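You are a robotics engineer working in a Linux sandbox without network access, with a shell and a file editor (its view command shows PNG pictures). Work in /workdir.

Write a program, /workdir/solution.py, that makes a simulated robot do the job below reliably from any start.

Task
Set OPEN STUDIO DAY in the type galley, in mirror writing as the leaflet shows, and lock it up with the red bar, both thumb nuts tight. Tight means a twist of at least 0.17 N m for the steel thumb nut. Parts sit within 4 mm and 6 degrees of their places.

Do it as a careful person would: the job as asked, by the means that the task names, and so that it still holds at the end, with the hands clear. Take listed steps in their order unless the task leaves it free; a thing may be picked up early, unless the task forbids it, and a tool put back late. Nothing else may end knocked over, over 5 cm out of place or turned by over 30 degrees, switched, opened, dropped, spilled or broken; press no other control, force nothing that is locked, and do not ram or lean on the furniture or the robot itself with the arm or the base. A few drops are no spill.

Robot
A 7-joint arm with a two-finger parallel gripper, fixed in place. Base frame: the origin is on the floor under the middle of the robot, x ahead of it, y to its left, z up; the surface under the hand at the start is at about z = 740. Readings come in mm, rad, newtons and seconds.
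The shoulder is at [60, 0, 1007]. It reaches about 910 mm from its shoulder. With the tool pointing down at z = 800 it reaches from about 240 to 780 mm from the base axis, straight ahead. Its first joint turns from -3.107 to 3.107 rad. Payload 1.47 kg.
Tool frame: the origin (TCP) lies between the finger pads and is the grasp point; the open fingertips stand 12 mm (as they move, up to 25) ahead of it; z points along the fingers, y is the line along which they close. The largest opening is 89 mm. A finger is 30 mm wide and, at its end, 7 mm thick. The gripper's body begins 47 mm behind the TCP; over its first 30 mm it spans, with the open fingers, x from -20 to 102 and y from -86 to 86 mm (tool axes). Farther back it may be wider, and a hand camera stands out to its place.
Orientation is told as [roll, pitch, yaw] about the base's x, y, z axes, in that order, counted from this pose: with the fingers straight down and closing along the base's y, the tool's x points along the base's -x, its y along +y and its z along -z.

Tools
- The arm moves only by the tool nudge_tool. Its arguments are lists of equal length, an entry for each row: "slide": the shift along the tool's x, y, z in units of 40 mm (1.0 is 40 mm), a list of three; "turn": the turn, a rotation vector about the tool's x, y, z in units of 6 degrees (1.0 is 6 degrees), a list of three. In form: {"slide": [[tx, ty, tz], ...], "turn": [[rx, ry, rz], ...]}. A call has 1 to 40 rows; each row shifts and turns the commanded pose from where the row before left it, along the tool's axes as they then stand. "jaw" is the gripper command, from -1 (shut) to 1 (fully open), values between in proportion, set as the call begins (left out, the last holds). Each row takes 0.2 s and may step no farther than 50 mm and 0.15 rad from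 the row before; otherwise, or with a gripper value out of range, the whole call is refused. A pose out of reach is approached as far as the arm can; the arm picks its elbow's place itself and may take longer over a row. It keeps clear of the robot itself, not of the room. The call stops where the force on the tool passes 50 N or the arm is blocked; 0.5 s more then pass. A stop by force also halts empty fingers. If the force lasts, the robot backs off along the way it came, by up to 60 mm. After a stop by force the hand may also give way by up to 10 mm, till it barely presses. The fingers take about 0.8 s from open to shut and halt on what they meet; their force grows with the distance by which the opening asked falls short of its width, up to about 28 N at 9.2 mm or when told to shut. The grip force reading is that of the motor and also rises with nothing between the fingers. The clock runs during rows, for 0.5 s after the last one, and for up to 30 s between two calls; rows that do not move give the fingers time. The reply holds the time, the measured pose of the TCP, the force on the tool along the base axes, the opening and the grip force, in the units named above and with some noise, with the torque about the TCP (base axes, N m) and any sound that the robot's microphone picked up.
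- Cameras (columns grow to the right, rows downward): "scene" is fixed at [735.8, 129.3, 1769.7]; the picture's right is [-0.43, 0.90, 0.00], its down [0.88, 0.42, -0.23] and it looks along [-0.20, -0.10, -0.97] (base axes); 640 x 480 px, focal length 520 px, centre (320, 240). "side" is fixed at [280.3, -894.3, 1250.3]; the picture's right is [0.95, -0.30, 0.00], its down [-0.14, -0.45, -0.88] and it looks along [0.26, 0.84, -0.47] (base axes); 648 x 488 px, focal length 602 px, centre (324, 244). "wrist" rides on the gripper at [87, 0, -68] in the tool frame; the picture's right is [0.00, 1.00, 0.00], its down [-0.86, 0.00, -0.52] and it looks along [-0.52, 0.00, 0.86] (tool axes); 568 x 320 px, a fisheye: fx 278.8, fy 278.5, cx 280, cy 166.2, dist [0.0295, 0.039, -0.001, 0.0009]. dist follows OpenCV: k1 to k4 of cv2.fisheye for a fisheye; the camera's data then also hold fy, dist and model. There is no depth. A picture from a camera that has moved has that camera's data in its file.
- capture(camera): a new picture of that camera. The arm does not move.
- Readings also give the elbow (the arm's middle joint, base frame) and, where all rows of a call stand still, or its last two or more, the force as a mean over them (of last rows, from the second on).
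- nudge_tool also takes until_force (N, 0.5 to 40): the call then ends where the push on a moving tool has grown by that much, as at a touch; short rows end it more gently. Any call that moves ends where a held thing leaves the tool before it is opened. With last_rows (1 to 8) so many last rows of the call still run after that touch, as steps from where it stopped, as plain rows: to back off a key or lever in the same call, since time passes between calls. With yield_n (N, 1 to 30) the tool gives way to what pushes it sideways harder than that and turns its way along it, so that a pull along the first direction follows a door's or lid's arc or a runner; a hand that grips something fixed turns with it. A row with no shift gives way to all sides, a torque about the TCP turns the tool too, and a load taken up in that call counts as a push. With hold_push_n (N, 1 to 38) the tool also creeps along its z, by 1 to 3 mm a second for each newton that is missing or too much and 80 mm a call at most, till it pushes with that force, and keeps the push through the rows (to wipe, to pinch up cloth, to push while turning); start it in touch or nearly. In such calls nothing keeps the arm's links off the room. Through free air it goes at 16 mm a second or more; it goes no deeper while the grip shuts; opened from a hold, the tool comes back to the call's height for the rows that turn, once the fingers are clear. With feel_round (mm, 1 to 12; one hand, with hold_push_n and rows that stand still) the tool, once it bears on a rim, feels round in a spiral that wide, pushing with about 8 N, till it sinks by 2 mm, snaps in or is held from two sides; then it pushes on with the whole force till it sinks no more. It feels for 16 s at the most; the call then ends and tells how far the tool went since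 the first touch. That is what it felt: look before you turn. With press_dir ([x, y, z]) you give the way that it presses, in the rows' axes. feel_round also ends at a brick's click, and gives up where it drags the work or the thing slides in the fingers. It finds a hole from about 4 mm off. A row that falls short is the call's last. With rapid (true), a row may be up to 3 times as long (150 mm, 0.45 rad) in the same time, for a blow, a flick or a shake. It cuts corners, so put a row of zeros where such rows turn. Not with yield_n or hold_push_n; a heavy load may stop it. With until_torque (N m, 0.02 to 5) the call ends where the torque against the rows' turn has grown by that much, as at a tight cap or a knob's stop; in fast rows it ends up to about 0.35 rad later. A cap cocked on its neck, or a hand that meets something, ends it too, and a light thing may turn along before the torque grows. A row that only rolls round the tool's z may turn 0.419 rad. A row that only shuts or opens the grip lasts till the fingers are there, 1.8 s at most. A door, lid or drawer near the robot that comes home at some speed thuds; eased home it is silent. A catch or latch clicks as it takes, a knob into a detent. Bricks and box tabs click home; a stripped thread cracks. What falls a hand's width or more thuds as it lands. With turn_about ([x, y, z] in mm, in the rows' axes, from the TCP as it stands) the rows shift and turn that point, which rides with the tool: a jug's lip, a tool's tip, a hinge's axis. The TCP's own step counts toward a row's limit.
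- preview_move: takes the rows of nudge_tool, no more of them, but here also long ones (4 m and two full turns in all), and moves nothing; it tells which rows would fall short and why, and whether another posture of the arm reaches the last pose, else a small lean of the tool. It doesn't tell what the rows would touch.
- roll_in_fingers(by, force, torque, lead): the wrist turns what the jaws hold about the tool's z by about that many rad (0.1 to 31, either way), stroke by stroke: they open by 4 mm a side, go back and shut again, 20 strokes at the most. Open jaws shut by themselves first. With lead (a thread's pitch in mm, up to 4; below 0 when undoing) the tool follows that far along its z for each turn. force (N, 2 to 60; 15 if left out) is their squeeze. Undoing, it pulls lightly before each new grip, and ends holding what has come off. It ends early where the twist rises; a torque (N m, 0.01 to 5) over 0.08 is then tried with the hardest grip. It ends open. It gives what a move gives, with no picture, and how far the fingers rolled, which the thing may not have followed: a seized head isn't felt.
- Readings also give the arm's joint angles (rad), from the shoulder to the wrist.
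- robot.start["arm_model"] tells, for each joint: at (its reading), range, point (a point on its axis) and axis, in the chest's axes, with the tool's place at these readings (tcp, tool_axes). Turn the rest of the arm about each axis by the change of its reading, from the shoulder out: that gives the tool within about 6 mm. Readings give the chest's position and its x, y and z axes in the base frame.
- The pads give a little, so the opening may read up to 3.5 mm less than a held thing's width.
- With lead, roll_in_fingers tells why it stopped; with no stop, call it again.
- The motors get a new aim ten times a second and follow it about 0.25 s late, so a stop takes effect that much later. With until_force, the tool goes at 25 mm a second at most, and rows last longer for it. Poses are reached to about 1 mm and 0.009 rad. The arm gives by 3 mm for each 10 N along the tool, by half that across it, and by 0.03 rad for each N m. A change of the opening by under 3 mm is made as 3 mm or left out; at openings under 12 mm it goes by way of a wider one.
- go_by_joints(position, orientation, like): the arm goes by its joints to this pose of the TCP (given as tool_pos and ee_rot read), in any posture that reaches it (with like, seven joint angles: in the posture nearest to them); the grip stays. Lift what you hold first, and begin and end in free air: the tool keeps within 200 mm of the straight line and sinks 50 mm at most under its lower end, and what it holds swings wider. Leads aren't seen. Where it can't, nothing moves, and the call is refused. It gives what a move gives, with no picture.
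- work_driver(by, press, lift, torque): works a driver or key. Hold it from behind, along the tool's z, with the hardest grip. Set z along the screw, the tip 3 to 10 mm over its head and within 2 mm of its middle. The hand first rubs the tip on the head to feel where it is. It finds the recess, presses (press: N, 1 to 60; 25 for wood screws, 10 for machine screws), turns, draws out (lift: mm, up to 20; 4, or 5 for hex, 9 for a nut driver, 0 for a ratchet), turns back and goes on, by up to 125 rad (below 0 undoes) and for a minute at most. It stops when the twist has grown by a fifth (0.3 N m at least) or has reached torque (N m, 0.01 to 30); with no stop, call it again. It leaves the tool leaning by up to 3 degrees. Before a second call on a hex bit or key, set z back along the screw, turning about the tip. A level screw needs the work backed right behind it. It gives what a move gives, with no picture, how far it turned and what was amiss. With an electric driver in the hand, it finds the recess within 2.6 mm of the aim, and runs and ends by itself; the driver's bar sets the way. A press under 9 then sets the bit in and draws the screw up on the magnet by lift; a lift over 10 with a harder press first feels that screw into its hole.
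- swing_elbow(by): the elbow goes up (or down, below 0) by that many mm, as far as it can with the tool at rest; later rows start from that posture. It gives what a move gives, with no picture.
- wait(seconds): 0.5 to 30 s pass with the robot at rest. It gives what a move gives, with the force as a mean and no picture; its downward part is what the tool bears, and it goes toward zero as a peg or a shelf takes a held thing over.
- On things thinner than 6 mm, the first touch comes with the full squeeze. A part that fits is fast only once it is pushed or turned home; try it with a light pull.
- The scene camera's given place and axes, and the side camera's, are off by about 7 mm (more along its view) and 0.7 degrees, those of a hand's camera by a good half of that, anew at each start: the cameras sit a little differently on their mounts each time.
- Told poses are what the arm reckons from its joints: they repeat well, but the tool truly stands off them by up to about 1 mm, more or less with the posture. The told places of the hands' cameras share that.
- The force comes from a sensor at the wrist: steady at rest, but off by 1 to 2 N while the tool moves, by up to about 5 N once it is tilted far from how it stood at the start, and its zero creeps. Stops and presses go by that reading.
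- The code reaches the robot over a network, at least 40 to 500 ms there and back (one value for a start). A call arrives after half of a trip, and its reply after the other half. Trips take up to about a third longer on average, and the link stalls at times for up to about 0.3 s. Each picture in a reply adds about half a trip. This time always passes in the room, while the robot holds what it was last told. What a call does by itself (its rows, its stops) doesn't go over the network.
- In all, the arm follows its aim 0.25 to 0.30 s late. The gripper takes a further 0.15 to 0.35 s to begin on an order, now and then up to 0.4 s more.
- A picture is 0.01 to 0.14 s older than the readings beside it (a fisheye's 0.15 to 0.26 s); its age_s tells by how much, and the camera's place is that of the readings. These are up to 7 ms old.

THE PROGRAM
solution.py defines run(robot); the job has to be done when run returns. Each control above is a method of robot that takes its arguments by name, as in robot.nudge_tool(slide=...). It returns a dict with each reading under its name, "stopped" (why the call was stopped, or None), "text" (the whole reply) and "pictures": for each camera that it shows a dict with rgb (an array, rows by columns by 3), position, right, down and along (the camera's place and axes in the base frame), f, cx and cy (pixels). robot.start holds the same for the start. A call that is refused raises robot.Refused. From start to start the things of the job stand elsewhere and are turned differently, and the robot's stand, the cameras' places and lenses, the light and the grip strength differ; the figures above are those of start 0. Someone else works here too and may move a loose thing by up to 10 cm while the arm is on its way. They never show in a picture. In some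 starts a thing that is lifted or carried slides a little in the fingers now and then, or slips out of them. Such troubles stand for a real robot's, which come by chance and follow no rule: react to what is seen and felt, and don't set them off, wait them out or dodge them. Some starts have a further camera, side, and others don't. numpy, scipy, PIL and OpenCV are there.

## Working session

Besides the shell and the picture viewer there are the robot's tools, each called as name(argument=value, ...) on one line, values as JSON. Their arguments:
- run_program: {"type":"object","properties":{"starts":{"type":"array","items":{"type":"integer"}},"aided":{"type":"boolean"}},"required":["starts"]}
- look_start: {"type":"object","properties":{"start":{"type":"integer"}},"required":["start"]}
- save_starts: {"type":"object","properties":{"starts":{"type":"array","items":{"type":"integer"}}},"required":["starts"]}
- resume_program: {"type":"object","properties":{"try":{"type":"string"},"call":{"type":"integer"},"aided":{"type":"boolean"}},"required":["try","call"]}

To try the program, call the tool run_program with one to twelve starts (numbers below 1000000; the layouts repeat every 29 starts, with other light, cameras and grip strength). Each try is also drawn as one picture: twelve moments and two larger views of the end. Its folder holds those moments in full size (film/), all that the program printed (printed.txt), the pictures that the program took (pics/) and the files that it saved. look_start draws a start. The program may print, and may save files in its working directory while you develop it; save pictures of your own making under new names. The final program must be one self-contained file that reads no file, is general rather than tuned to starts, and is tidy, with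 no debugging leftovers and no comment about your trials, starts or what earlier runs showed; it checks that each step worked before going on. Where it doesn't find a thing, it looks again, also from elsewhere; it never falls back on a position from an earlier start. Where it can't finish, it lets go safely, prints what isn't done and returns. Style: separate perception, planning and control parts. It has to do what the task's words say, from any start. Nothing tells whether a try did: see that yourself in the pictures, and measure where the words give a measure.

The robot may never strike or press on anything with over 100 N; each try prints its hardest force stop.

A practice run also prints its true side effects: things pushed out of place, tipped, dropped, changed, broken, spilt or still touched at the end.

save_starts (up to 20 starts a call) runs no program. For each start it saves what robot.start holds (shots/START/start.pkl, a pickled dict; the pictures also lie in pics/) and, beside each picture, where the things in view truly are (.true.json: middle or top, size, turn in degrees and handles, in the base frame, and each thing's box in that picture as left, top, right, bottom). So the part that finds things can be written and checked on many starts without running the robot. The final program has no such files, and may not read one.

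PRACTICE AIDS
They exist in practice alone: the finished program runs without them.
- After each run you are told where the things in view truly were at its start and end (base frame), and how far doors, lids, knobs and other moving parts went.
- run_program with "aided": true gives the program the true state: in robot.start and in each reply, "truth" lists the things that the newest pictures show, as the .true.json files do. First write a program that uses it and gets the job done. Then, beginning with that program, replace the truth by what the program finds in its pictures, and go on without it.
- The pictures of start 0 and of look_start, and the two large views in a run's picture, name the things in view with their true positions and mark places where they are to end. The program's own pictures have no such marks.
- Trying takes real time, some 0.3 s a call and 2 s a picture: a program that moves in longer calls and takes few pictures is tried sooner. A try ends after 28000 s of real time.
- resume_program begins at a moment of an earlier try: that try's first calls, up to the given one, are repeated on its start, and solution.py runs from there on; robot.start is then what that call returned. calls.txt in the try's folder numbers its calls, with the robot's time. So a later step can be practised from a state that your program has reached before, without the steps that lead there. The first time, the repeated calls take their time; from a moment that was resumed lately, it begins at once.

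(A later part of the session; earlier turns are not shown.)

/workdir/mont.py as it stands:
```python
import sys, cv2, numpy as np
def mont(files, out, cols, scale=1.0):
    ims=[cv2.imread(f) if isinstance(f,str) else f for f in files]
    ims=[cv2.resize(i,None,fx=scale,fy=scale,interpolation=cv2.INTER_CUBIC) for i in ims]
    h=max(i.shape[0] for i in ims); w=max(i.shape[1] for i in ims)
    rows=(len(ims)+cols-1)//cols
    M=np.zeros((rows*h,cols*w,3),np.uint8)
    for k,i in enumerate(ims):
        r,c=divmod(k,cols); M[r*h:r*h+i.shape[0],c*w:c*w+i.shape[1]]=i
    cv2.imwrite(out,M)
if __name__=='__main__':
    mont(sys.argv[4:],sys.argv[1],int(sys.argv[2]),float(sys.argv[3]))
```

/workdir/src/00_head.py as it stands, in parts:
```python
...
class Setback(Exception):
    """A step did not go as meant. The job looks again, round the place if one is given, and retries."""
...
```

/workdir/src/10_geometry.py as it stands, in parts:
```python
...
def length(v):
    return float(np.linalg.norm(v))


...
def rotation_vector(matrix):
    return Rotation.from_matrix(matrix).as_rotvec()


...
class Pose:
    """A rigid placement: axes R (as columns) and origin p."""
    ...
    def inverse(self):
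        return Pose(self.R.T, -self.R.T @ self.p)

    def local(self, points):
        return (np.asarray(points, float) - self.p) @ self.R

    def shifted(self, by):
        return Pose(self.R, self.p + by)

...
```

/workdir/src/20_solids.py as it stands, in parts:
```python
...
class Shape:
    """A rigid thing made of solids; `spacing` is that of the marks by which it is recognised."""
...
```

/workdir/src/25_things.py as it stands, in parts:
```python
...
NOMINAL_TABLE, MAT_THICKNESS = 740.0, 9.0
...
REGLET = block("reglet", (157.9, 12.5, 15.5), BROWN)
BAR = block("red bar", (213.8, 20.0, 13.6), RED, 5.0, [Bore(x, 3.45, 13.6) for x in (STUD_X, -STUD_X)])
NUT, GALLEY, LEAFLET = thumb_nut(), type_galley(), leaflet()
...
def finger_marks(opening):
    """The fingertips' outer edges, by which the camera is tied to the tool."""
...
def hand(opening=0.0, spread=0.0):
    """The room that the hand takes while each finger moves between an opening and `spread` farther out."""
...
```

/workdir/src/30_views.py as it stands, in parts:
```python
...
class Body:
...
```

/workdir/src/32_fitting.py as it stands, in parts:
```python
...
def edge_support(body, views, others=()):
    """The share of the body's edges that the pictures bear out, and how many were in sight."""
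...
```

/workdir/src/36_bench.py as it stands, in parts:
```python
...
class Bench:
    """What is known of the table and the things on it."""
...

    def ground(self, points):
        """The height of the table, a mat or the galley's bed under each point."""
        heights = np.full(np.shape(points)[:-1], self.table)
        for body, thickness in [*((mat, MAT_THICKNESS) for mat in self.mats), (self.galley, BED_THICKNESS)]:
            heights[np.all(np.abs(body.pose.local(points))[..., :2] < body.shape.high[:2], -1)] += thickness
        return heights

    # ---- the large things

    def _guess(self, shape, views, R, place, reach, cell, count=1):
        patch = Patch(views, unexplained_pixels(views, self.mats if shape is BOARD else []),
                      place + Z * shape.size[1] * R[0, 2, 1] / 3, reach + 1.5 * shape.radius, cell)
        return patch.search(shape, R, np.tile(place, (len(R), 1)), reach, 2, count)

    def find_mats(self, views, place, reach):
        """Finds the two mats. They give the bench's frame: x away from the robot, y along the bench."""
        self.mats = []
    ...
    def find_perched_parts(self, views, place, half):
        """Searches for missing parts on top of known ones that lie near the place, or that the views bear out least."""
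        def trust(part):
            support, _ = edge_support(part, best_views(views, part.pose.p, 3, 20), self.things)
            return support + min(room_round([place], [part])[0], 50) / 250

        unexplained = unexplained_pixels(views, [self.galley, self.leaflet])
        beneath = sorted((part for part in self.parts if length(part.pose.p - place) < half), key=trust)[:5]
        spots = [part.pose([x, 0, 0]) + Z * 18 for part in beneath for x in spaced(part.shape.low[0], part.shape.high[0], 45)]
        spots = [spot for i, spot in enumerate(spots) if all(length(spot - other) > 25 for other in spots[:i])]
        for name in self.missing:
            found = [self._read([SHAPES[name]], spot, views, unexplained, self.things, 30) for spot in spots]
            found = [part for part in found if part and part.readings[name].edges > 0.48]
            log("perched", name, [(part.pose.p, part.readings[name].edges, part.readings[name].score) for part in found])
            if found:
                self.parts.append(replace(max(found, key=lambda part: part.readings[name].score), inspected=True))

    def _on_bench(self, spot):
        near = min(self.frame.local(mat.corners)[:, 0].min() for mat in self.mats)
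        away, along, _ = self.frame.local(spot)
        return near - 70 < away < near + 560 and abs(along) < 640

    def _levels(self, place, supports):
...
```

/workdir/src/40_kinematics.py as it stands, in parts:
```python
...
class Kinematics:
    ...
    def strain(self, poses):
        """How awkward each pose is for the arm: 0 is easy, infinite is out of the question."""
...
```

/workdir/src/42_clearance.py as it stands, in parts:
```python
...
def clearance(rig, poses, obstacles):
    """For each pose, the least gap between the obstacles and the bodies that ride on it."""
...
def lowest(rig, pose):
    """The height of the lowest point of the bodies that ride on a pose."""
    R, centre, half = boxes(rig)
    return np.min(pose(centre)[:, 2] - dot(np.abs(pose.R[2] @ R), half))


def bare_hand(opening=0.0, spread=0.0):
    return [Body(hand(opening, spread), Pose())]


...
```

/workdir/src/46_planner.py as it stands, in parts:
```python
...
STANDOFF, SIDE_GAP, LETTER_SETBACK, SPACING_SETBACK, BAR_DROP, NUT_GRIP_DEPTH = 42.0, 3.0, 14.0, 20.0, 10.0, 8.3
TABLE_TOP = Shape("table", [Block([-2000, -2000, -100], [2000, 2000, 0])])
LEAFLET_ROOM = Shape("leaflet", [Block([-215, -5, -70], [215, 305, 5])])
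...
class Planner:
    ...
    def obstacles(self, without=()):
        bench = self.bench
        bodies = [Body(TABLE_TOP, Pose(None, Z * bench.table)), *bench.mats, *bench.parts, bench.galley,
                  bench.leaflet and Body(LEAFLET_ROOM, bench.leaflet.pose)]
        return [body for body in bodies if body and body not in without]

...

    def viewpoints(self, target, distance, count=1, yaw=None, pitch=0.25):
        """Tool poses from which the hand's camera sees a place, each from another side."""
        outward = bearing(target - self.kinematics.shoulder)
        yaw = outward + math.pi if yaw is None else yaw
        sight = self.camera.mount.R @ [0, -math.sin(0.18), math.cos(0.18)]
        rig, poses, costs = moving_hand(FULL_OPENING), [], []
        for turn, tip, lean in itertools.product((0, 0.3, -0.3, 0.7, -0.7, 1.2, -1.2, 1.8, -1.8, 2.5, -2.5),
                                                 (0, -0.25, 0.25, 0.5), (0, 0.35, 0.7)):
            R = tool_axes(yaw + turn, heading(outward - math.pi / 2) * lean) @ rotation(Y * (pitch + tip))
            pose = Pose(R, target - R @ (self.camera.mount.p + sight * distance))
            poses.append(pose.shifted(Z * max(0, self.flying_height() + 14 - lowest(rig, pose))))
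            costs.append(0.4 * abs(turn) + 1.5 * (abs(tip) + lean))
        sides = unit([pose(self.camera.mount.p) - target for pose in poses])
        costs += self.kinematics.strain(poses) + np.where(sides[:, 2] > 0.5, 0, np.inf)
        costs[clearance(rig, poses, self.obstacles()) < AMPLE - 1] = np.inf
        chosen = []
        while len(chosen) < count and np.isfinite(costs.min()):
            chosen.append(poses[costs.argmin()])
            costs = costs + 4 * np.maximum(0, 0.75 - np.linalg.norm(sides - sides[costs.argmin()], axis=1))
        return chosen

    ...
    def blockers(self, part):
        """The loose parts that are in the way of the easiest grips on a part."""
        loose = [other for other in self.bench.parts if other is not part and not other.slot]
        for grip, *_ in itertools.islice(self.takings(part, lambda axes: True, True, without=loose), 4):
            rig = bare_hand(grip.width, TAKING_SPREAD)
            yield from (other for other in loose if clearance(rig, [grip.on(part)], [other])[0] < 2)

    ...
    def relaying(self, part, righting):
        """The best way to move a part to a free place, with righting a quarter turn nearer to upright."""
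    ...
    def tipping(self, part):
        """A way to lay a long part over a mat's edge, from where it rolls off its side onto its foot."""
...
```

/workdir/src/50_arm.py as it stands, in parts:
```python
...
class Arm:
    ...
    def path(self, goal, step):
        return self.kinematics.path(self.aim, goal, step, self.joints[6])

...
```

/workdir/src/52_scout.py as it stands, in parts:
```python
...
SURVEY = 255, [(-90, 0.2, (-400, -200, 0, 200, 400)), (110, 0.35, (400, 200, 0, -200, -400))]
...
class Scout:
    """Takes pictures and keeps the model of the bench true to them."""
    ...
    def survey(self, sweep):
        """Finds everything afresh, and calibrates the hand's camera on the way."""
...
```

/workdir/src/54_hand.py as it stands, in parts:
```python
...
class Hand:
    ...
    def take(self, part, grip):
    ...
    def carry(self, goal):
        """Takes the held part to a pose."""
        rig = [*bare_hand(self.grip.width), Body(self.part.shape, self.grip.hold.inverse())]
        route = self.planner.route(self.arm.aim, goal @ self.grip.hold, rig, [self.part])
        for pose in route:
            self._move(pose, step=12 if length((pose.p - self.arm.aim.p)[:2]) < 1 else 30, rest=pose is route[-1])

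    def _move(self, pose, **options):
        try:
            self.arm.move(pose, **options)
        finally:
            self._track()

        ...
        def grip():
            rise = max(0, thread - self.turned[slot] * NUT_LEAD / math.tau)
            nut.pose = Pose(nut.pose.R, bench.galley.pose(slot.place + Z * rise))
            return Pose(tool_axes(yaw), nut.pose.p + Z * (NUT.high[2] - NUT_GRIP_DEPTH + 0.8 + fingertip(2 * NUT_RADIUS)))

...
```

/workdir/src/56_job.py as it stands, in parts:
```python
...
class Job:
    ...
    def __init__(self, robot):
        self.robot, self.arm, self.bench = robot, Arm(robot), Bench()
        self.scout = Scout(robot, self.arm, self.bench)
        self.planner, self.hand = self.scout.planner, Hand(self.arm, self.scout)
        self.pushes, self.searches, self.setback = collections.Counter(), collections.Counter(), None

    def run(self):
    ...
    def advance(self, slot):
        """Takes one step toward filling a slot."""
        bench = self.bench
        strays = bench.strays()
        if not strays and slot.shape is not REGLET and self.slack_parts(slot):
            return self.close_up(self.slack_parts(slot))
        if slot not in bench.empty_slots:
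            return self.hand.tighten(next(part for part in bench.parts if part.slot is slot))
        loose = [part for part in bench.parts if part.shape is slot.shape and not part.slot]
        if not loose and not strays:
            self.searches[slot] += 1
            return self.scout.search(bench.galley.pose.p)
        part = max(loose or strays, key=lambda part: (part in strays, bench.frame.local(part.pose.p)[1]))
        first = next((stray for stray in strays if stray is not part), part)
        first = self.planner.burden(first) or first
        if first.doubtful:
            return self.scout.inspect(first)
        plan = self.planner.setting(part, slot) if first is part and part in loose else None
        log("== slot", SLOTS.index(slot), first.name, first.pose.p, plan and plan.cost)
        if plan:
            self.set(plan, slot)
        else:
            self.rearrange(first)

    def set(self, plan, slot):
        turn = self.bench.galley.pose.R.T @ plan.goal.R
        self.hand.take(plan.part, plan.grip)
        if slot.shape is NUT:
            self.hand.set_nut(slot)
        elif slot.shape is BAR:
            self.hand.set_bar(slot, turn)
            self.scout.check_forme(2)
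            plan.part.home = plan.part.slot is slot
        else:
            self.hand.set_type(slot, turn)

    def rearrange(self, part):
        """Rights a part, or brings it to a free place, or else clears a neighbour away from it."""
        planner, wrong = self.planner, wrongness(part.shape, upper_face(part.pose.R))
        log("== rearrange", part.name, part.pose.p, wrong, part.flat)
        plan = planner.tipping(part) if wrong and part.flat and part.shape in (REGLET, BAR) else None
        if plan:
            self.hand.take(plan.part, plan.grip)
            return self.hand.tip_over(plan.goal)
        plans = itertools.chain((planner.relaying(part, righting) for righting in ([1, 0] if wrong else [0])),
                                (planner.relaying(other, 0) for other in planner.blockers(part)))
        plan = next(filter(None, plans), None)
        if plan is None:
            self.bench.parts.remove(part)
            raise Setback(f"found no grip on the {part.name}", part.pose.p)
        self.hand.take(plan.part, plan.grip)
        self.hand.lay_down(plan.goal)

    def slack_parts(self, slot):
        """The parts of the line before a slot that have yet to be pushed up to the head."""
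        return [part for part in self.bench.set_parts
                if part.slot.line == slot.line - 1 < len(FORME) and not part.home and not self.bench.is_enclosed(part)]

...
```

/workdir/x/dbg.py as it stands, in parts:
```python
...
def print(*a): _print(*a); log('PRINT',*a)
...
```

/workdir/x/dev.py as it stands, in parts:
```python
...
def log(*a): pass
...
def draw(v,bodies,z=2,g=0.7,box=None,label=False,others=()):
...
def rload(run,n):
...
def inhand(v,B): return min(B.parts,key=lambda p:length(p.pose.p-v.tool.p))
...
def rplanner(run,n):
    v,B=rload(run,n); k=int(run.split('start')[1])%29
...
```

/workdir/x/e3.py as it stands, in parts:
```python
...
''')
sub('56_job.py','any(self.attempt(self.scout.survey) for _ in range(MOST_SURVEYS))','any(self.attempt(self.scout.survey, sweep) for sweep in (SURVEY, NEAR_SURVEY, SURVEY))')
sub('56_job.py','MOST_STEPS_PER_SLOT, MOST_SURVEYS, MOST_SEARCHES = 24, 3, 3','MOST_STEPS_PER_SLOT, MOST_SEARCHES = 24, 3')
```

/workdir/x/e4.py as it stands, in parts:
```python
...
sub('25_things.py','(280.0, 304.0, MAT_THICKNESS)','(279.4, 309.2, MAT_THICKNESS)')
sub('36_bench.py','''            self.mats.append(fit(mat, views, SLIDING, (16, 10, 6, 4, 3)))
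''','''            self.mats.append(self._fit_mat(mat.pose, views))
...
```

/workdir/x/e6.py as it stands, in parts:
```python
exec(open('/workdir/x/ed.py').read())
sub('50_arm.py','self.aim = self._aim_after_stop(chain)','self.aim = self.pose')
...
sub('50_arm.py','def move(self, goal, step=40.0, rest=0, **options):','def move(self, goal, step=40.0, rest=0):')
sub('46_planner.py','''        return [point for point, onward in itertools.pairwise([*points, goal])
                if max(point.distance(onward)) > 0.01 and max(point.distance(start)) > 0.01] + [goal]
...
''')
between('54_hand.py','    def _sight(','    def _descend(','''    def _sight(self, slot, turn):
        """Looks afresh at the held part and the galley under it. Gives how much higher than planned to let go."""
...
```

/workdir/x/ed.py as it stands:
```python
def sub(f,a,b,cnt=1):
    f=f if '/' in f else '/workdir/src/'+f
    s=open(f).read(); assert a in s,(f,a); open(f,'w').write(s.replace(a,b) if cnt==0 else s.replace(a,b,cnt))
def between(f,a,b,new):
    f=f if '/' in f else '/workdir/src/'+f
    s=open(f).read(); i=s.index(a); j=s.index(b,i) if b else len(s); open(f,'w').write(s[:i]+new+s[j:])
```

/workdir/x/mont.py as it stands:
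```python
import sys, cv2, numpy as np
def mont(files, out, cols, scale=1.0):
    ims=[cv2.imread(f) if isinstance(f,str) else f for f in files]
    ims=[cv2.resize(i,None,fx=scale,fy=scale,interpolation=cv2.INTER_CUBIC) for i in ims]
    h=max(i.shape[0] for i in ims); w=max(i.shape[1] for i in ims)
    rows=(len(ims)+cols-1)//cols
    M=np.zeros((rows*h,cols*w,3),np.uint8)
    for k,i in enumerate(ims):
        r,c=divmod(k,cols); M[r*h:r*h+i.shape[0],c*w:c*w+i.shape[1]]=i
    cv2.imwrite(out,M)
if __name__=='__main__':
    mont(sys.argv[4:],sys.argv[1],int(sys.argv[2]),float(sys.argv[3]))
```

```bash
cd /workdir && cat > x/e1.py <<'EOF'
exec(open('/workdir/x/ed.py').read())
sub('36_bench.py','''found = [part for part in found if part and part.readings[name].edges > 0.48]''','''found = [part for part in found if part and part.readings[name].edges > 0.48 and part.readings[name].score > 400]''')
sub('36_bench.py','''        near = min(self.frame.local(mat.corners)[:, 0].min() for mat in self.mats)
        away, along, _ = self.frame.local(spot)
        return near - 70 < away < near + 560 and abs(along) < 640
''','''        return -70 < self.inland(spot) < 560 and abs(self.frame.local(spot)[1]) < 640
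''')
sub('36_bench.py','''    # ---- the large things
''','''    def inland(self, point):
        """How far a point lies behind the mats' front edges, which run close to the table's."""
        return self.frame.local(point)[0] - min(self.frame.local(mat.corners)[:, 0].min() for mat in self.mats)

    # ---- the large things
''')
sub('46_planner.py','''    def viewpoints(self,''','''    def way_inland(self, start, rig, without):
        """Waypoints that bring a load away from the table's edge before it is raised; none without need or room."""
        bench, short = self.bench, EDGE_ROOM - self.bench.inland(start.p)
        lifted = start.shifted(Z * max(5, bench.table + MAT_THICKNESS + 5 - lowest(rig, start)))
        for slant in (0, 0.6, -0.6) if short > 10 else ():
            poses = self.kinematics.path(lifted, lifted.shifted(bench.frame.R @ [short, short * slant, 0]), 8)
            if clearance(rig, poses, self.obstacles(without)).min() > 3 and np.isfinite(self.kinematics.strain(poses)).all():
                return [lifted, poses[-1]]
        return []

    def viewpoints(self,''')
sub('46_planner.py','''TABLE_TOP = Shape(''','''EDGE_ROOM = 110.0
TABLE_TOP = Shape(''')
sub('54_hand.py','''        """Takes the held part to a pose."""
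        rig = [*bare_hand(self.grip.width), Body(self.part.shape, self.grip.hold.inverse())]
''','''        """Takes the held part to a pose; a nut, which would roll if it fell, keeps away from the table's edge."""
        rig = [*bare_hand(self.grip.width), Body(self.part.shape, self.grip.hold.inverse())]
        for pose in self.planner.way_inland(self.arm.aim, rig, [self.part]) if self.part.shape is NUT else []:
            self._move(pose, step=12)
''')
sub('56_job.py','''        part = max(loose or strays, key=lambda part: (part in strays, bench.frame.local(part.pose.p)[1]))
''','''        part = max(loose or strays, key=lambda part: (part in strays, self.was_laid(part), bench.frame.local(part.pose.p)[1]))
''')
sub('56_job.py','''    def set(self, plan, slot):
''','''    def was_laid(self, part):
        """Whether a part is the one that was last laid ready."""
        return self.laid is not None and length(part.pose.p - self.laid) < 50

    def set(self, plan, slot):
''')
sub('56_job.py','''        self.pushes, self.searches, self.setback = collections.Counter(), collections.Counter(), None
''','''        self.pushes, self.searches = collections.Counter(), collections.Counter()
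        self.setback = self.laid = None
''')
between('56_job.py','''        plan = planner.tipping(part)''','''    def slack_parts''','''        tipping = planner.tipping(part) if wrong and part.flat and part.shape in (REGLET, BAR) else None
        plans = itertools.chain([tipping], (planner.relaying(part, righting) for righting in ([1, 0] if wrong else [0])),
                                (planner.relaying(other, 0) for other in planner.blockers(part)))
        plan = next(filter(None, plans), None)
        if plan is None:
            self.bench.parts.remove(part)
            raise Setback(f"found no grip on the {part.name}", part.pose.p)
        self.hand.take(plan.part, plan.grip)
        self.laid = plan.goal.p if plan.part is part else None
        (self.hand.tip_over if tipping else self.hand.lay_down)(plan.goal)

''')
EOF
python3 x/e1.py; cat > x/c1.py <<'EOF'
exec(open('/workdir/x/dev.py').read())
for run in sorted(glob.glob('/workdir/runs/02[358]_start*')):
    r=os.path.basename(run)
    L=open(run+'/log.txt').read().split('\n') if os.path.exists(run+'/log.txt') else []
    out=[]
    for i,l in enumerate(L):
        if 'gripped nut' in l:
            n=int([q for q in L[:i] if ' view ' in q][-1].split()[-1])
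            v,B,P=rplanner(r,n); p=inhand(v,B); t=v.tool@Pose(None,Z*STANDOFF); hold=p.pose.inverse()@t
            rig=[*bare_hand(24.8),Body(NUT,hold.inverse())]
            w=P.way_inland(t,rig,[p]); out.append(f"{B.inland(p.pose.p):.0f}:{len(w)}")
    print(r[4:],*out,end=' | ')
EOF
python3 x/c1.py; echo; sed -n '/^6[89] /p;/^7[0-9] /p;/^8[0-9] /p' runs/028_start142/moves.txt | sed -E 's/ R[0-9]+//; s/g\[[^]]*\] //; s/t\[[^]]*\] //' | cut -c1-170
```

```text
start32 100:2 177:0 | start35 66:2 37:2 | start36 226:0 55:2 41:2 | start37 157:0 89:2 | start38 71:2 246:0 | start39 35:2 64:2 | start40 21:2 247:0 72:2 | start41 | start42 106:0 125:0 | start43 63:2 93:2 88:2 | start44 302:0 104:0 143:0 | start46 | start31 107:0 -13:2 36:2 | start33 48:2 -17:2 53:2 | start34 103:0 190:0 | start45 | start47 173:0 74:2 | start48 61:2 296:0 211:0 188:0 | start51 82:2 214:0 | start52 42:2 278:0 105:0 | start54 112:0 248:0 | start56 132:0 183:0 | start70 154:0 10:2 100:0 104:0 | start75 9:2 197:0 70:2 | start116 | start117 | start118 | start125 87:2 119:0 238:0 | start132 170:0 3:2 | start135 59:2 301:0 169:0 | start136 | start137 42:2 149:0 | start138 | start140 34:2 221:0 105:0 101:0 | start142 32:2 174:0 | start144 85:2 30:2 62:2 55:2 | 
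69 158 nudge [322.20 133.00 837.70] r[0.000 0.005 -0.78] f[-0.50 0.100 -0.20] w58.1 j[0.79 -0.40 -0.35 2.83 -0.20 0.71 -1.75] n1 
70 163 nudge [328.10 150.10 817.70] r[0.002 -0.35 3.07] f[0.100 -0.20 -0.30] w58.1 j[0.57 -0.037 -0.161 2.54 0.185 0.96 0.35] n20 
71 164 nudge [328.20 150.50 815.60] r[0.000 -0.35 3.08] f[0.100 -0.30 -0.100] w58.1 j[0.57 -0.031 -0.161 2.54 0.187 0.95 0.35] n2 
73 166 nudge [328.00 150.70 817.80] r[0.000 -0.35 3.08] f[0.20 -0.50 -0.30] w58.1 j[0.57 -0.038 -0.161 2.54 0.185 0.96 0.35] n1 
74 167 nudge [328.10 150.70 816.60] r[0.000 -0.35 3.08] f[0.100 -0.50 -0.20] w20.0 j[0.57 -0.035 -0.161 2.54 0.185 0.96 0.35] n1 
75 171 nudge [291.80 110.90 894.50] r[-0.005 0.25 -1.88] f[-0.60 -0.20 -0.50] w20.0 j[0.62 -0.90 -0.37 2.98 -0.113 0.88 -0.84] n14 
77 174 nudge [298.50 146.90 901.20] r[0.000 -0.001 -2.58] f[-0.20 -0.100 -0.20] w20.0 j[0.54 -0.60 0.010 2.77 0.007 0.97 -0.012] n8 
79 177 nudge [471.70 6.20 894.80] r[-0.001 0.25 -3.12] f[-0.80 0.000 -0.20] w20.0 j[0.21 -0.24 -0.21 2.60 -0.087 0.54 0.051] n7 
81 179 nudge [436.30 7.20 895.00] r[-0.004 0.000 -3.12] f[-0.40 -0.40 -0.20] w20.0 j[0.23 -0.22 -0.20 2.49 -0.054 0.87 0.035] n2 
82 181 nudge [435.80 -32.10 853.70] r[-0.005 -0.001 -2.36] f[-0.30 -0.100 -0.100] w20.0 j[0.25 -0.131 -0.34 2.53 -0.061 0.74 -0.82] n6 
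83 183 nudge [419.30 -41.70 853.70] r[0.30 0.75 -2.24] f[-1.60 0.60 -0.70] w20.0 j[0.79 -0.74 -1.24 3.04 0.33 -0.127 -1.65] n7 
84 185 nudge [365.40 10.20 949.80] r[-0.004 0.000 -2.36] f[-0.30 -0.30 -0.20] w20.0 j[0.014 -0.56 0.016 2.60 0.012 1.10 -0.76] n7 
85 186 go_by [365.60 10.30 949.90] r[-0.004 0.000 -2.36] f[-0.30 0.000 -0.20] w20.0 j[0.042 -0.56 -0.009 2.60 -0.002 1.10 -0.75] n0 
86 188 nudge [419.20 -42.60 853.90] r[0.30 0.75 -2.24] f[-1.70 0.20 -0.80] w20.0 j[0.79 -0.73 -1.22 3.04 0.39 -0.127 -1.69] n7 
88 191 nudge [365.40 10.10 950.10] r[0.003 -0.002 -2.36] f[-0.40 -0.20 0.100] w20.0 j[-0.026 -0.56 0.056 2.60 0.028 1.10 -0.77] n7 
89 193 go_by [365.50 9.70 950.10] r[0.002 -0.002 -3.12] f[-0.30 -0.40 -0.30] w20.0 j[0.030 -0.56 0.003 2.60 -0.002 1.10 0.012] n0 
```

```bash
cd /workdir && grep -c "slipped out" runs/0{16,23,25,28}_start*/log.txt 2>/dev/null | grep -v ":0" | sed -E 's/runs.//; s/.log.txt//' | tr '\n' ' '; echo; for f in $(grep -l "nut slipped out" runs/0*_start*/log.txt); do d=$(dirname $f); grep "nut slipped out" $f | while read c rest; do echo "$d $c: $(grep "^$c " $d/moves.txt | cut -d' ' -f5-7) -> $(awk -v c=$c '$1>c && /== slot/' $f | head -1 | cut -d' ' -f1,6-9)"; done; done
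```

```text
016_start0:5 016_start26:4 023_start35:2 023_start36:2 023_start40:1 023_start43:1 025_start31:1 025_start33:1 025_start54:1 025_start56:2 028_start132:3 028_start137:1 028_start138:1 
runs/016_start0 720: [479.90 -370.00 829.90] -> 733 nut [443.10 -393.26 759.04]
runs/016_start0 795: [478.50 -371.60 821.10] -> 808 nut [480.38 -371.95 759.04]
runs/023_start43 546: [423.50 28.40 825.30] -> 553 nut [416.05 87.18 750.38]
runs/028_start132 742: [422.70 -451.90 828.10] -> 842 nut [598.89 -189.87 779.16]
```

```bash
cd /workdir && for k in 116 117 136 118 138; do echo "$k: $(ls runs/028_start$k | wc -l) files; $(tail -1 runs/028_start$k/log.txt | cut -c1-100); $(tail -1 runs/028_start$k/moves.txt | cut -d' ' -f1-4); $(stat -c %y runs/028_start$k/log.txt | cut -c12-19)"; done; grep -h DONE runs/028*/log.txt; ls runs/028_start138 | grep -v "^v" | head
```

```text
116: 65 files; 300 600 room 0.48 1.20; 299 600 R1049 nudge; 09:51:19
117: 62 files; 276 556 view 57; 275 556 R1052 nudge; 09:38:21
136: 63 files; 137 427 galley 0.61 2156.50 [-4.19 4.64] 0.002; 136 427 R1038 nudge; 09:37:22
118: 60 files; 124 419 confirm D True 0.65 212.00 0.42 2992.62 (1.71 0.010); 123 419 R1046 nudge; 09:37:43
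138: 73 files; 244 486 view 68; 243 486 R1070 nudge; 09:40:29
658 1458 DONE real 3149.33 cpu 181.96
981 2557 DONE real 4748.91 cpu 1195.21
738 1691 DONE real 3489.36 cpu 192.25
751 1957 DONE real 3547.41 cpu 216.23
668 1565 DONE real 3186.01 cpu 190.34
704 1675 DONE real 3301.97 cpu 193.33
653 1529 DONE real 3196.34 cpu 207.61
log.txt
moves.txt
pics
printed.txt
solution.py
```

```bash
cd /workdir && for k in 136 118 138 116 117; do echo "## $k"; grep -v "heed\|view\|confirm\|held\|room\|packed\|down\|galley\|settle\|gripped\| set " runs/028_start$k/log.txt | cut -c1-140 | head -16; done; dmesg 2>/dev/null | tail -5; cat x/a4.py
```

```text
## 136
25 33 survey support 0.51 735.77
25 33 SURVEY table 735.77 mount [91.26 -7.06 -68.85] missing {} real 493.69
31 75 perched O ()
45 118 == slot 0 O [601.86 141.86 758.46] 1.09
63 156 == slot 1 P [395.15 379.12 756.27] None
63 156 == rearrange P [395.15 379.12 756.27] 0 True
65 161 PRINT Setback: the P is not where it was.
78 192 perched N ()
84 226 perched P ()
84 226 perched N ()
96 282 == slot 1 P [397.20 378.15 756.27] 1.17
99 302 PRINT Setback: the P is not where it was.
106 317 perched nut ()
114 363 perched nut ()
115 398 untwist [1.04 -1.13 -1.54 1.87 -1.16 1.27 0.075]
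## 118
25 39 survey support 0.76 740.76
25 39 SURVEY table 740.76 mount [87.97 -2.11 -60.84] missing {} real 477.36
43 114 perched nut ()
46 152 untwist [1.22 -0.76 -1.02 2.72 -1.02 0.75 -1.78]
52 164 perched nut ()
60 213 perched nut ()
69 258 untwist [0.42 -0.161 0.92 2.37 0.119 0.69 0.192]
83 280 == slot 0 O [373.36 380.87 761.26] 0.97
86 312 PRINT Setback: the O is not where it was.
90 322 untwist [0.002 -0.20 1.06 2.46 -0.22 0.55 2.20]
## 138
25 34 survey support 0.49 732.01
25 34 PRINT Setback: the pictures of the bench do not agree.
81 141 survey support 0.72 740.01
81 141 SURVEY table 740.01 mount [79.50 -2.94 -63.61] missing {} real 737.64
81 141 == slot 0 O [375.19 185.33 760.51] 1.04
99 204 == slot 1 P [583.14 397.33 760.51] 1.31
106 218 PRINT Setback: the P slipped out.
113 232 == slot 1 P [589.53 396.39 760.51] 1.32
131 265 == slot 2 E [488.94 254.15 760.51] 1.23
149 300 == slot 3 N [644.58 177.59 760.51] 0.91
167 329 == slot 4 narrow quad [527.29 -140.94 756.76] 1.00
185 360 == slot 5 reglet [514.65 180.96 756.76] 0.78
207 403 pushed reglet 0.25 [-0.70 -0.50 0.40] TOUCH
217 422 untwist [0.047 -0.26 0.94 2.75 0.64 0.24 2.09]
221 429 == slot 6 S [340.69 304.38 754.01] None
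221 429 == rearrange S [340.69 304.38 754.01] 1 True
## 116
25 37 survey support 0.68 738.63
25 37 SURVEY table 738.63 mount [86.47 -1.31 -65.20] missing {} real 481.41
25 37 == slot 0 O [531.60 167.02 759.13] 1.05
43 103 == slot 1 P [719.15 185.70 759.13] 1.38
61 137 == slot 2 E [660.86 74.39 759.13] 1.20
79 170 == slot 3 N [568.68 105.10 759.13] 0.89
97 201 == slot 4 narrow quad [462.16 -169.12 746.38] 0.90
115 233 == slot 5 reglet [450.52 162.72 755.38] 0.69
141 284 pushed reglet -0.055 [-1.00 -0.30 0.000] TOUCH
146 291 == slot 6 S [535.90 294.93 759.13] 1.28
168 337 untwist [-0.77 -0.084 0.90 2.49 0.096 0.71 0.67]
174 348 == slot 7 T [474.57 35.42 755.34] 2.10
193 388 == slot 8 U [603.47 158.30 759.13] 1.23
211 422 == slot 9 D [678.82 294.37 759.13] 1.18
229 455 == slot 10 I [711.13 -424.73 759.13] None
229 455 == rearrange I [711.13 -424.73 759.13] 0 True
## 117
25 36 survey support 0.80 740.25
25 36 SURVEY table 740.25 mount [86.52 -0.009 -74.29] missing {} real 502.81
25 36 == slot 0 O [558.17 56.51 760.75] 1.34
43 98 == slot 1 P [479.30 255.98 760.75] 1.17
61 130 == slot 2 E [504.51 45.17 760.75] 1.18
86 175 == slot 3 N [681.88 115.27 759.26] None
86 175 == rearrange N [681.88 115.27 759.26] 0 False
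107 225 == slot 3 N [509.27 72.96 760.75] 0.92
125 257 == slot 4 narrow quad [569.36 -333.75 757.00] 1.08
143 289 == slot 5 reglet [385.88 114.41 757.00] 0.90
171 344 pushed reglet -0.028 [-0.40 -3.60 -0.100] None
176 353 == slot 6 S [553.13 260.70 760.75] 1.31
194 386 == slot 7 T [571.46 134.05 760.75] 2.07
213 422 untwist [0.61 0.46 -1.00 2.14 0.54 0.81 2.39]
221 438 == slot 8 U [416.37 5.45 756.90] 2.34
239 479 == slot 9 D [638.00 274.70 760.75] 1.21
# replay the survey of runs offline and compare with truth
exec(open('/workdir/x/dev.py').read())
def replay(run):
    n=int([l for l in open(f'/workdir/runs/{run}/log.txt') if ' view ' in l or 'SURVEY' in l][[('SURVEY' in l) for l in open(f'/workdir/runs/{run}/log.txt') if ' view ' in l or 'SURVEY' in l].index(True)-1].split()[3])
    out=[rload(run,i) for i in range(n-10,n+1)]; V=[v for v,_ in out]; cam=V[0].camera
    for v in V: v.camera=cam
    old=out[0][1]; B=Bench(); B.leaflet=old.leaflet
    assert B.find_mats(V[:1],old.frame.p,400)
    S=Scout.__new__(Scout); S.bench=B; S.camera=cam; S.told_mount=cam.mount; B.forget=lambda:None
    S.find_bench=lambda:V[0]; S.sweep=lambda *a:V[1:]; S.survey(SURVEY)
    return V,B
if __name__=='__main__':
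  for run in sys.argv[1:]:
    t0=time.time(); V,B=replay(run); T={}
    for v in V:
        for t in v.truth or []: T[(t['name'],tuple(t['centre']))]=t
    errs=[]
    for t in T.values():
        nm=tname(t); P=[p for p in B.parts if p.name==nm]
        if P: errs.append((min(length(p.pose.p-t['centre']) for p in P),nm))
    print(run,'table %.2f'%B.table,'mats',[('%.0f'%np.degrees(bearing(B.frame.R.T@m.pose.R[:,0])),'%.2f'%edge_support(m,V,B.parts)[0]) for m in B.mats],'missing',dict(B.missing),'worst',[('%.1f'%e,n) for e,n in sorted(errs)[-2:]],'%.0fs'%(time.time()-t0),flush=True)
```

```bash
cd /workdir && cat src/30_views.py src/32_fitting.py; grep -h SURVEY runs/02[358]*/log.txt | awk '{printf "%s%s,%s,%s  ",$5,$7,$8,$9}'
```

```text
# =============================================================================
# Perception: pictures
# =============================================================================

LUMA = np.float32([0.3, 0.55, 0.15])
HUES = {WOOD: (24, 15, 0.3), BROWN: (60, 15, 0.24), RED: (88, 14, 0.6), BRASS: (8, 9, 0.5), MAT: (-80, 30, 0.12)}
STANDS_OUT = np.zeros((len(MATERIALS), 3), np.float32)
STANDS_OUT[[WOOD, INK, BROWN, RED, BRASS, MAT, DARK]] = [
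    [1, 0, -1], [-1, 0, 1], [0.72, -1, 0], [0.8, -1, 0], [0.5, 0.5, -1], [-1, 0.5, -0.5], -LUMA]
EDGE_BINS = 8


def ramp(value, low, high):
    return np.clip((value - low) / (high - low), 0, 1)


def blur(image, sigma):
    return cv2.GaussianBlur(image, (0, 0), sigma)


def sample(image, uv):
    uv = uv.astype(np.float32)
    return cv2.remap(image, uv[..., 0], uv[..., 1], cv2.INTER_LINEAR, borderMode=cv2.BORDER_REPLICATE)


def likeness(colour, material):
    """From 0 to 1: how well each pixel's hue and saturation suit a coloured material."""
    logs = np.log(colour + 6)
    red, yellow = logs[..., 0] - logs[..., 1], logs[..., 1] - logs[..., 2]
    hue, spread, saturation = HUES[material]
    miss = (np.degrees(np.arctan2(red, yellow)) - hue) / spread
    return np.exp(-0.25 * miss ** 4) * ramp(np.hypot(red, yellow), saturation / 2, saturation)


class Camera:
    """A lens, its white balance, and its place on whatever carries it."""

    def __init__(self, picture, carrier):
        self.focal = np.array([picture["f"], picture.get("fy", picture["f"])])
        self.centre = np.array([picture["cx"], picture["cy"]])
        self.distortion = picture.get("dist")
        self.size = np.array(picture["rgb"].shape[1::-1])
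        axes = Rotation.from_matrix(np.array([picture[key] for key in ("right", "down", "along")]).T)
        self.mount = carrier.inverse() @ Pose(axes.as_matrix(), picture["position"])
        pixels = picture["rgb"].reshape(-1, 3).astype(np.float32) + 1
        pixels = pixels[pixels.max(1) < 250]
        pale = pixels[pixels.min(1) >= np.percentile(pixels.min(1), 75)]
        self.balance = np.median(pale[:, 1:2] / pale, 0)

    def _spread(self, angle):
        """Distance from the picture's centre, in focal lengths, of a ray at this angle."""
        if self.distortion is None:
            return np.tan(np.minimum(angle, 1.5))
        return angle * np.polyval([*self.distortion[::-1], 1], angle * angle)

    def project(self, points):
        off_axis = np.hypot(points[..., 0], points[..., 1]) + 1e-9
        spread = self._spread(np.arctan2(off_axis, points[..., 2]))
        return points[..., :2] * (spread / off_axis)[..., None] * self.focal + self.centre

    def rays(self):
        plane = (np.stack(np.meshgrid(*map(np.arange, self.size)), -1) - self.centre) / self.focal
        angles = np.linspace(0, 1.4, 500)
        angle = np.interp(np.linalg.norm(plane, axis=-1), self._spread(angles), angles)
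        return np.dstack([unit(plane) * np.sin(angle)[..., None], np.cos(angle)])


@dataclass(eq=False)
class Body:
    shape: Shape
    pose: Pose

    @property
    def name(self):
        return self.shape.name

    @property
    def corners(self):
        return self.pose(self.shape.corners)


class View:
    """One picture, with the pose of the tool and the opening of the hand when it was taken."""

    def __init__(self, camera, picture, tool=None, opening=None):
        self.camera, self.tool, self.opening = camera, tool or Pose(), opening
        self.colour = picture["rgb"].astype(np.float32) * camera.balance
        self._evidence = {}

    @property
    def pose(self):
        return self.tool @ self.camera.mount

    def project(self, points):
        return self.camera.project(self.pose.local(points))

    def render(self, body, margin=0):
        """The window of the picture round a body, with the body's depth and material there."""
        shares = np.array(list(itertools.product(np.linspace(0, 1, 5), repeat=3)))
        uv = self.project(body.pose(body.shape.low + body.shape.size * shares))
        low = np.clip(uv.min(0) - 2 - margin, 0, self.camera.size).astype(int)
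        high = np.clip(uv.max(0) + 3 + margin, 0, self.camera.size).astype(int)
        window = np.s_[low[1]:high[1], low[0]:high[0]]
        eye, rays = body.pose.inverse() @ self.pose, self.camera.rays[window]
        depth, material = body.shape.trace(eye.p, rays.reshape(-1, 3) @ eye.R.T)
        return window, depth.reshape(rays.shape[:2]), material.reshape(rays.shape[:2])

    def depths(self, bodies, margin):
        """Distance to the nearest of the bodies at each pixel, their outlines grown by a margin."""
        nearest = np.full(self.colour.shape[:2], 1e6, np.float32)
        for body in bodies:
            window, depth, _ = self.render(body)
            nearest[window] = np.minimum(nearest[window], depth)
        return cv2.erode(nearest, np.ones((2 * margin + 1,) * 2, np.uint8))

    def hand_depth(self):
        return self.depths([] if self.opening is None else [Body(fingers(self.opening), self.tool)], 2)

    def shows(self, points):
        """Which points lie within the picture and are not behind the hand."""
        uv, depth = self.project(points), self.hand_depth
        pixel = np.clip(np.rint(uv), 0, self.camera.size - 1).astype(int)
        inside = np.all((uv > 2) & (uv < self.camera.size - 3), -1)
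        return inside & (depth[pixel[..., 1], pixel[..., 0]] > np.linalg.norm(points - self.pose.p, axis=-1))

    def evidence(self, material):
        """From -1 to 1: how much each pixel speaks for a material."""
        if material not in self._evidence:
            self._evidence[material] = self._weigh(material).astype(np.float32)
        return self._evidence[material]

    def _weigh(self, material):
        colour = blur(self.colour, 0.6)
        if material in (WOOD, INK):
            wooden = likeness(colour, WOOD)
            yellow = np.maximum(colour[..., 0] - colour[..., 2], 0)
            nearby = cv2.dilate(yellow * (wooden > 0.5), np.ones((17, 17), np.uint8))
            share = yellow / (nearby + 3)
            if material == WOOD:
                return 2 * wooden * ramp(share, 0.2, 0.5) - 1
            return 1.6 * (1 - ramp(share, 0.3, 0.7)) * (1 - likeness(colour, MAT)) * (nearby > 8) - 1
        if material in HUES:
            return 2 * likeness(colour, material) - 1
        if material == STEEL:
            return 0.3 - 0.65 * (np.max([self.evidence(coloured) for coloured in HUES], 0) + 1)
        luma, size = colour @ LUMA, 19 if material == DARK else 61
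        surroundings = cv2.morphologyEx(luma, cv2.MORPH_CLOSE, np.ones((size, size), np.uint8))
        dark = 1 - ramp(luma / (surroundings + 1), 0.6, 0.9)
        return {DARK: 2 * dark - 1, PRINT: dark, PAPER: -0.5 * dark}[material]


# =============================================================================
# Perception: fitting a model's edges to pictures
# =============================================================================

FREE = np.eye(6)
SLIDING = FREE[:, [0, 1, 5]]


def visible_edges(view, body, others=()):
    """The body's edge samples that the view should show."""
    edges, eye = body.shape.edges, body.pose.local(view.pose.p)
    back = unit(eye - edges["point"])
    edges = edges[np.minimum(dot(back, edges["face"]), dot(back, edges["other"])) > edges["margin"]]
    if body.name != "finger marks":
        edges = edges[view.shows(body.pose(edges["point"]))]
    ray = body.pose(edges["point"]) - view.pose.p
    distance, ray = np.linalg.norm(ray, axis=1), unit(ray)
    clear = body.shape.trace(eye, ray @ body.pose.R)[0] > distance - 2.0
    towards = unit(body.pose.p - view.pose.p)
    for other in others:
        aside = length(np.cross(other.pose.p - view.pose.p, towards))
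        if other is not body and aside < other.shape.radius + body.shape.radius:
            clear &= other.shape.trace(other.pose.local(view.pose.p), ray @ other.pose.R)[0] > distance - 1.0
    return edges[clear]


class EdgeMatch:
    """Where a view shows a body's edges, looking `reach` pixels to either side of each."""

    def __init__(self, view, body, reach, others=()):
        self.view, self.body, self.reach = view, body, reach
        self.edges = edges = visible_edges(view, body, others)
        if len(edges) == 0:
            return
        uv = view.project(body.pose(edges["point"]))
        along = unit(view.project(body.pose(edges["point"] + 0.1 * edges["along"])) - uv)
        self.outward = along[:, ::-1] * [1, -1]
        offsets = np.arange(-reach - 1.5, reach + 1.6, 0.5)
        line = uv[:, None] + offsets[:, None] * self.outward[:, None]
        profile = (sample(view.colour, line + 0.7 * along[:, None])
                   + sample(view.colour, line - 0.7 * along[:, None])) / 2
        step, offsets = profile[:, :-4] - profile[:, 4:], offsets[2:-2]
        size = np.linalg.norm(step, axis=2)
        expected = ramp(dot(step, STANDS_OUT[edges["material"]][:, None]) / (size + 1), 0.0, 0.15)
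        size *= np.where(STANDS_OUT[edges["material"]].any(1)[:, None], expected, 1)
        contrast = size / (30 + profile.mean((1, 2)))[:, None]
        before, here, after = contrast[:, :-2], contrast[:, 1:-1], contrast[:, 2:]
        merit = np.sqrt(here) * ((here >= before) & (here > after)) / (1 + (offsets[1:-1] / reach) ** 2)
        best = np.arange(len(edges)), merit.argmax(1)
        vertex = (before - after)[best] / np.minimum((before - 2 * here + after)[best], -1e-6)
        self.found = uv + self.outward * (offsets[1:-1][best[1]] + 0.25 * np.clip(vertex, -1, 1))[:, None]
        self.strength = ramp(here[best], 0.04, 0.2) * (merit[best] > 0)

    def misses(self):
        return dot(self.view.project(self.body.pose(self.edges["point"])) - self.found, self.outward)

    def equations(self):
        """Weighted misses, and their slopes for a twist of the body and for one of the camera."""
        camera, points = self.view.pose, self.body.pose(self.edges["point"])
        local = camera.local(points)
        uv = self.view.camera.project(local + 0.01 * np.eye(4)[:, None, 1:])
        miss = dot(uv[0] - self.found, self.outward)
        slope = dot(uv[1:] - uv[0], self.outward).T / 0.01
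        weight = np.sqrt(self.strength * self.edges["weight"] / (1 + (miss / (0.3 * self.reach)) ** 2))
        slope *= weight[:, None]
        in_base = slope @ camera.R.T
        return (miss * weight, np.c_[in_base, np.cross(points - self.body.pose.p, in_base)],
                -np.c_[slope, np.cross(local, slope)])


def match_edges(views, body, reach, others=()):
    matches = [EdgeMatch(view, body, reach, others) for view in views]
    return [match for match in matches if len(match.edges)]


def twisted(pose, twist):
    return pose.turned(twist[3:]).shifted(twist[:3])


def stiffness(radius):
    """A weak pull toward the present pose, so that what the pictures leave open stays put."""
    return np.diag([0.3] * 3 + [0.1 * radius ** 2] * 3)


def fit(body, views, freedom=FREE, reaches=(6, 4, 2.5, 2), others=(), anchor=None):
    """Moves the body, within its freedom, until its edges lie on those in the pictures.

    An anchor is a pose that draws the body back, with the pull's strength along each freedom.
    """
    home, strength = anchor or (body.pose, np.zeros(freedom.shape[1]))
    for reach in reaches:
        matches = match_edges(views, body, reach, others)
        for _ in range(2 if matches else 0):
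            miss, slope, _ = map(np.concatenate, zip(*(match.equations() for match in matches)))
            drift = freedom.T @ np.r_[body.pose.p - home.p, rotation_vector(body.pose.R @ home.R.T)]
            normal = freedom.T @ (slope.T @ slope + stiffness(body.shape.radius)) @ freedom + np.diag(strength)
            pull = freedom.T @ slope.T @ miss + strength * drift
            body.pose = twisted(body.pose, -freedom @ np.linalg.solve(normal, pull))
    return body


def edge_support(body, views, others=()):
    """The share of the body's edges that the pictures bear out, and how many were in sight."""
    matches = match_edges(views, body, 2, others)
    count = sum(match.edges["weight"].sum() for match in matches)
    support = sum(np.sum(match.edges["weight"] * match.strength * np.exp(-(match.misses() / 0.9) ** 2))
                  for match in matches)
    return support / max(count, 1), count


def refit(body, views, freedom, others, starts=((0,) * 6,), anchor=None):
    """The best of the fits from some twists of a body, with the share and number of its edges borne out."""
    fits = []
    for twist in np.array(starts, float):
        trial = fit(Body(body.shape, twisted(body.pose, twist)), views, freedom, (8, 5, 3, 2), others, anchor)
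        support, count = edge_support(trial, views, others)
        fits.append(((support - 0.3) * count - 0.04 * length(trial.pose.p - body.pose.p), trial.pose, support, count))
    return max(fits, key=lambda found: found[0])[1:]


def align_with_fingers(camera, views):
    """Shifts the camera's mount across its line of sight until the fingertips stand where it sees them."""
    opening = np.median([view.opening for view in views])
    still = View(camera, {"rgb": np.mean([view.colour for view in views], 0) / camera.balance}, Pose(), opening)
    across = np.array([[*Y, 0, 0, 0], [*unit(np.cross(Y, camera.mount.p)), 0, 0, 0]]).T
    starts = [across @ shift for shift in itertools.product(range(-8, 9, 4), repeat=2)]
    camera.mount = camera.mount.shifted(-refit(Body(finger_marks(opening), Pose()), [still], across, (), starts)[0].p)


def calibrate(camera, bodies, views, reaches, freedom=FREE):
    """Adjusts the camera's mount together with the bodies; the fingertips tie it to the tool."""
    for reach in reaches:
        groups = [match_edges(views, body, reach, bodies) for body in bodies]
        tips = [match for view in views
                for match in match_edges([view], Body(finger_marks(view.opening), view.tool), min(2 * reach, 5))]
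        for _ in range(2):
            normal, pull, steps = stiffness(150), np.zeros(6), []
            for match in tips:
                miss, _, slope = match.equations()
                normal, pull = normal + slope.T @ slope, pull + slope.T @ miss
            for body, matches in zip(bodies, groups):
                if matches:
                    miss, own, slope = map(np.concatenate, zip(*(match.equations() for match in matches)))
                    own_normal = freedom.T @ (own.T @ own + stiffness(body.shape.radius)) @ freedom
                    step = freedom @ np.linalg.solve(own_normal, freedom.T @ own.T @ np.c_[miss, slope])
                    normal, pull = normal + slope.T @ (slope - own @ step[:, 1:]), pull + slope.T @ (miss - own @ step[:, 0])
                    steps.append((body, step))
            twist = -np.linalg.solve(normal, pull)
            camera.mount = camera.mount @ twisted(Pose(), twist)
            for body, step in steps:
                body.pose = twisted(body.pose, -step @ np.r_[1, twist])


740.05[86.69,-3.85,-73.07]  740.68[90.38,-2.56,-67.68]  740.53[83.58,4.13,-69.19]  740.53[85.99,1.14,-66.15]  739.61[84.94,-0.27,-61.23]  740.28[82.30,-0.153,-63.87]  740.22[90.33,0.52,-69.67]  740.09[83.08,-2.24,-57.95]  739.63[86.19,2.92,-66.92]  740.53[86.86,4.41,-72.24]  741.27[89.41,-1.31,-64.11]  740.51[88.78,-2.52,-70.75]  740.73[79.72,1.12,-66.13]  740.66[85.79,1.69,-70.93]  740.44[84.70,0.74,-68.40]  740.14[86.31,0.41,-67.05]  739.87[84.82,5.34,-64.56]  739.22[82.04,-0.145,-56.01]  740.34[89.17,3.72,-70.69]  740.15[79.64,2.60,-66.21]  740.51[85.94,4.51,-60.97]  739.89[84.19,-2.01,-73.63]  740.65[82.25,-0.77,-69.04]  740.43[86.81,0.092,-67.03]  738.63[86.47,-1.31,-65.20]  740.25[86.52,-0.009,-74.29]  740.76[87.97,-2.11,-60.84]  740.20[92.05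,-1.28,-76.10]  740.28[87.32,3.42,-65.21]  739.79[86.25,-1.86,-65.20]  735.77[91.26,-7.06,-68.85]  740.08[83.14,-2.43,-61.01]  740.01[79.50,-2.94,-63.61]  740.36[83.46,2.07,-66.07]  740.33[86.09,-2.98,-69.78]  740.58[87.06,2.22,-68.34]  
```

```bash
cd /workdir && cat > x/c2.py <<'EOF'
# trace the first survey of a run offline
exec(open('/workdir/x/dev.py').read())
import resource,json
def first_views(run):
    L=open(f'/workdir/runs/{run}/log.txt').read().split('\n'); i=[k for k,l in enumerate(L) if 'survey support' in l][0]
    n=[int(l.split()[3]) for l in L[:i] if ' view ' in l][-1]
    out=[rload(run,i) for i in range(n-10,n+1)]; V=[v for v,_ in out]; cam=V[0].camera
    for v in V: v.camera=cam
    return V,out[0][1]
def replay(run,verbose=False):
    V,old=first_views(run); cam=V[0].camera; B=Bench(); B.leaflet=old.leaflet; told=cam.mount
    assert B.find_mats(V[:1],old.frame.p,400)
    S=Scout.__new__(Scout); S.bench=B; S.camera=cam; S.told_mount=cam.mount; B.forget=lambda:None
    S.find_bench=lambda:V[0]; S.sweep=lambda *a:V[1:]
    def show(tag):
        if verbose: print(f'  {tag:12s}',cam.mount.p,np.degrees(rotation_vector(told.R.T@cam.mount.R)),'table %.1f'%B.table,'mats',['%.2f'%edge_support(m,V,B.parts)[0] for m in B.mats],
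            'galley',B.galley and '%.2f'%edge_support(B.galley,V,B.parts)[0],'tips %.2f'%edge_support(Body(finger_marks(V[3].opening),V[3].tool),V[3:4])[0],len(B.parts),flush=True)
    G=globals(); keep={k:G[k] for k in ('align_with_fingers','calibrate')}
    for k,f in keep.items(): G[k]=(lambda k,f:lambda *a,**kw:(f(*a,**kw),show(k))[0])(k,f)
    try: S.survey(SURVEY); ok=True
    except Setback: ok=False
    G.update(keep); show('end')
    return V,B,ok
if __name__=='__main__':
    for run in sys.argv[1:]:
        print(run); t=time.time(); V,B,ok=replay(run,True); print(ok,'%.0fs'%(time.time()-t),'MB',resource.getrusage(0).ru_maxrss/1024)
EOF
(python3 x/c2.py 028_start136 > x/o1.txt &  python3 x/c2.py 028_start138 > x/o2.txt; wait); cat x/o1.txt x/o2.txt; cat > x/c1.py <<'EOF'
exec(open('/workdir/x/dev.py').read())
ims=[]
for run,n in (('028_start136',4),('028_start138',4)):
    v,B=rload(run,n)
    ims.append(draw(v,[Body(finger_marks(v.opening),v.tool)],z=1))
cv2.imwrite('/workdir/x/o.png',np.hstack(ims))
EOF
python3 x/c1.py
```

```text
028_start136
  align_with_fingers [ 90.88  -7.33 -61.37] [0. 0. 0.] table 740.0 mats ['0.07', '0.14'] galley None tips 0.63 0
  calibrate    [ 92.13  -7.71 -69.07] [-0.48  0.23  0.08] table 740.0 mats ['0.46', '0.39'] galley None tips 0.41 0
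  calibrate    [ 91.31  -7.06 -68.21] [-0.37 -0.06  0.26] table 740.0 mats ['0.25', '0.35'] galley 0.67 tips 0.44 0
  calibrate    [ 91.26  -7.06 -68.85] [-0.33 -0.05  0.19] table 736.1 mats ['0.73', '0.70'] galley 0.67 tips 0.43 20
  end          [ 91.26  -7.06 -68.85] [-0.33 -0.05  0.19] table 735.8 mats ['0.71', '0.71'] galley 0.61 tips 0.43 20
True 91s MB 315.38671875
028_start138
  align_with_fingers [ 92.69   5.04 -60.81] [0. 0. 0.] table 740.0 mats ['0.18', '0.11'] galley None tips 0.59 0
  calibrate    [ 94.14   6.34 -61.83] [-0.19 -0.33  0.43] table 740.0 mats ['0.44', '0.48'] galley None tips 0.55 0
  calibrate    [ 94.66   6.68 -62.71] [-0.13 -0.41  0.51] table 740.0 mats ['0.40', '0.42'] galley 0.54 tips 0.57 0
  calibrate    [ 87.37   4.21 -54.92] [-0.16 -0.35  0.33] table 740.7 mats ['0.18', '0.18'] galley 0.56 tips 0.54 20
  end          [ 87.37   4.21 -54.92] [-0.16 -0.35  0.33] table 732.0 mats ['0.53', '0.49'] galley 0.55 tips 0.54 20
False 91s MB 312.83203125
```

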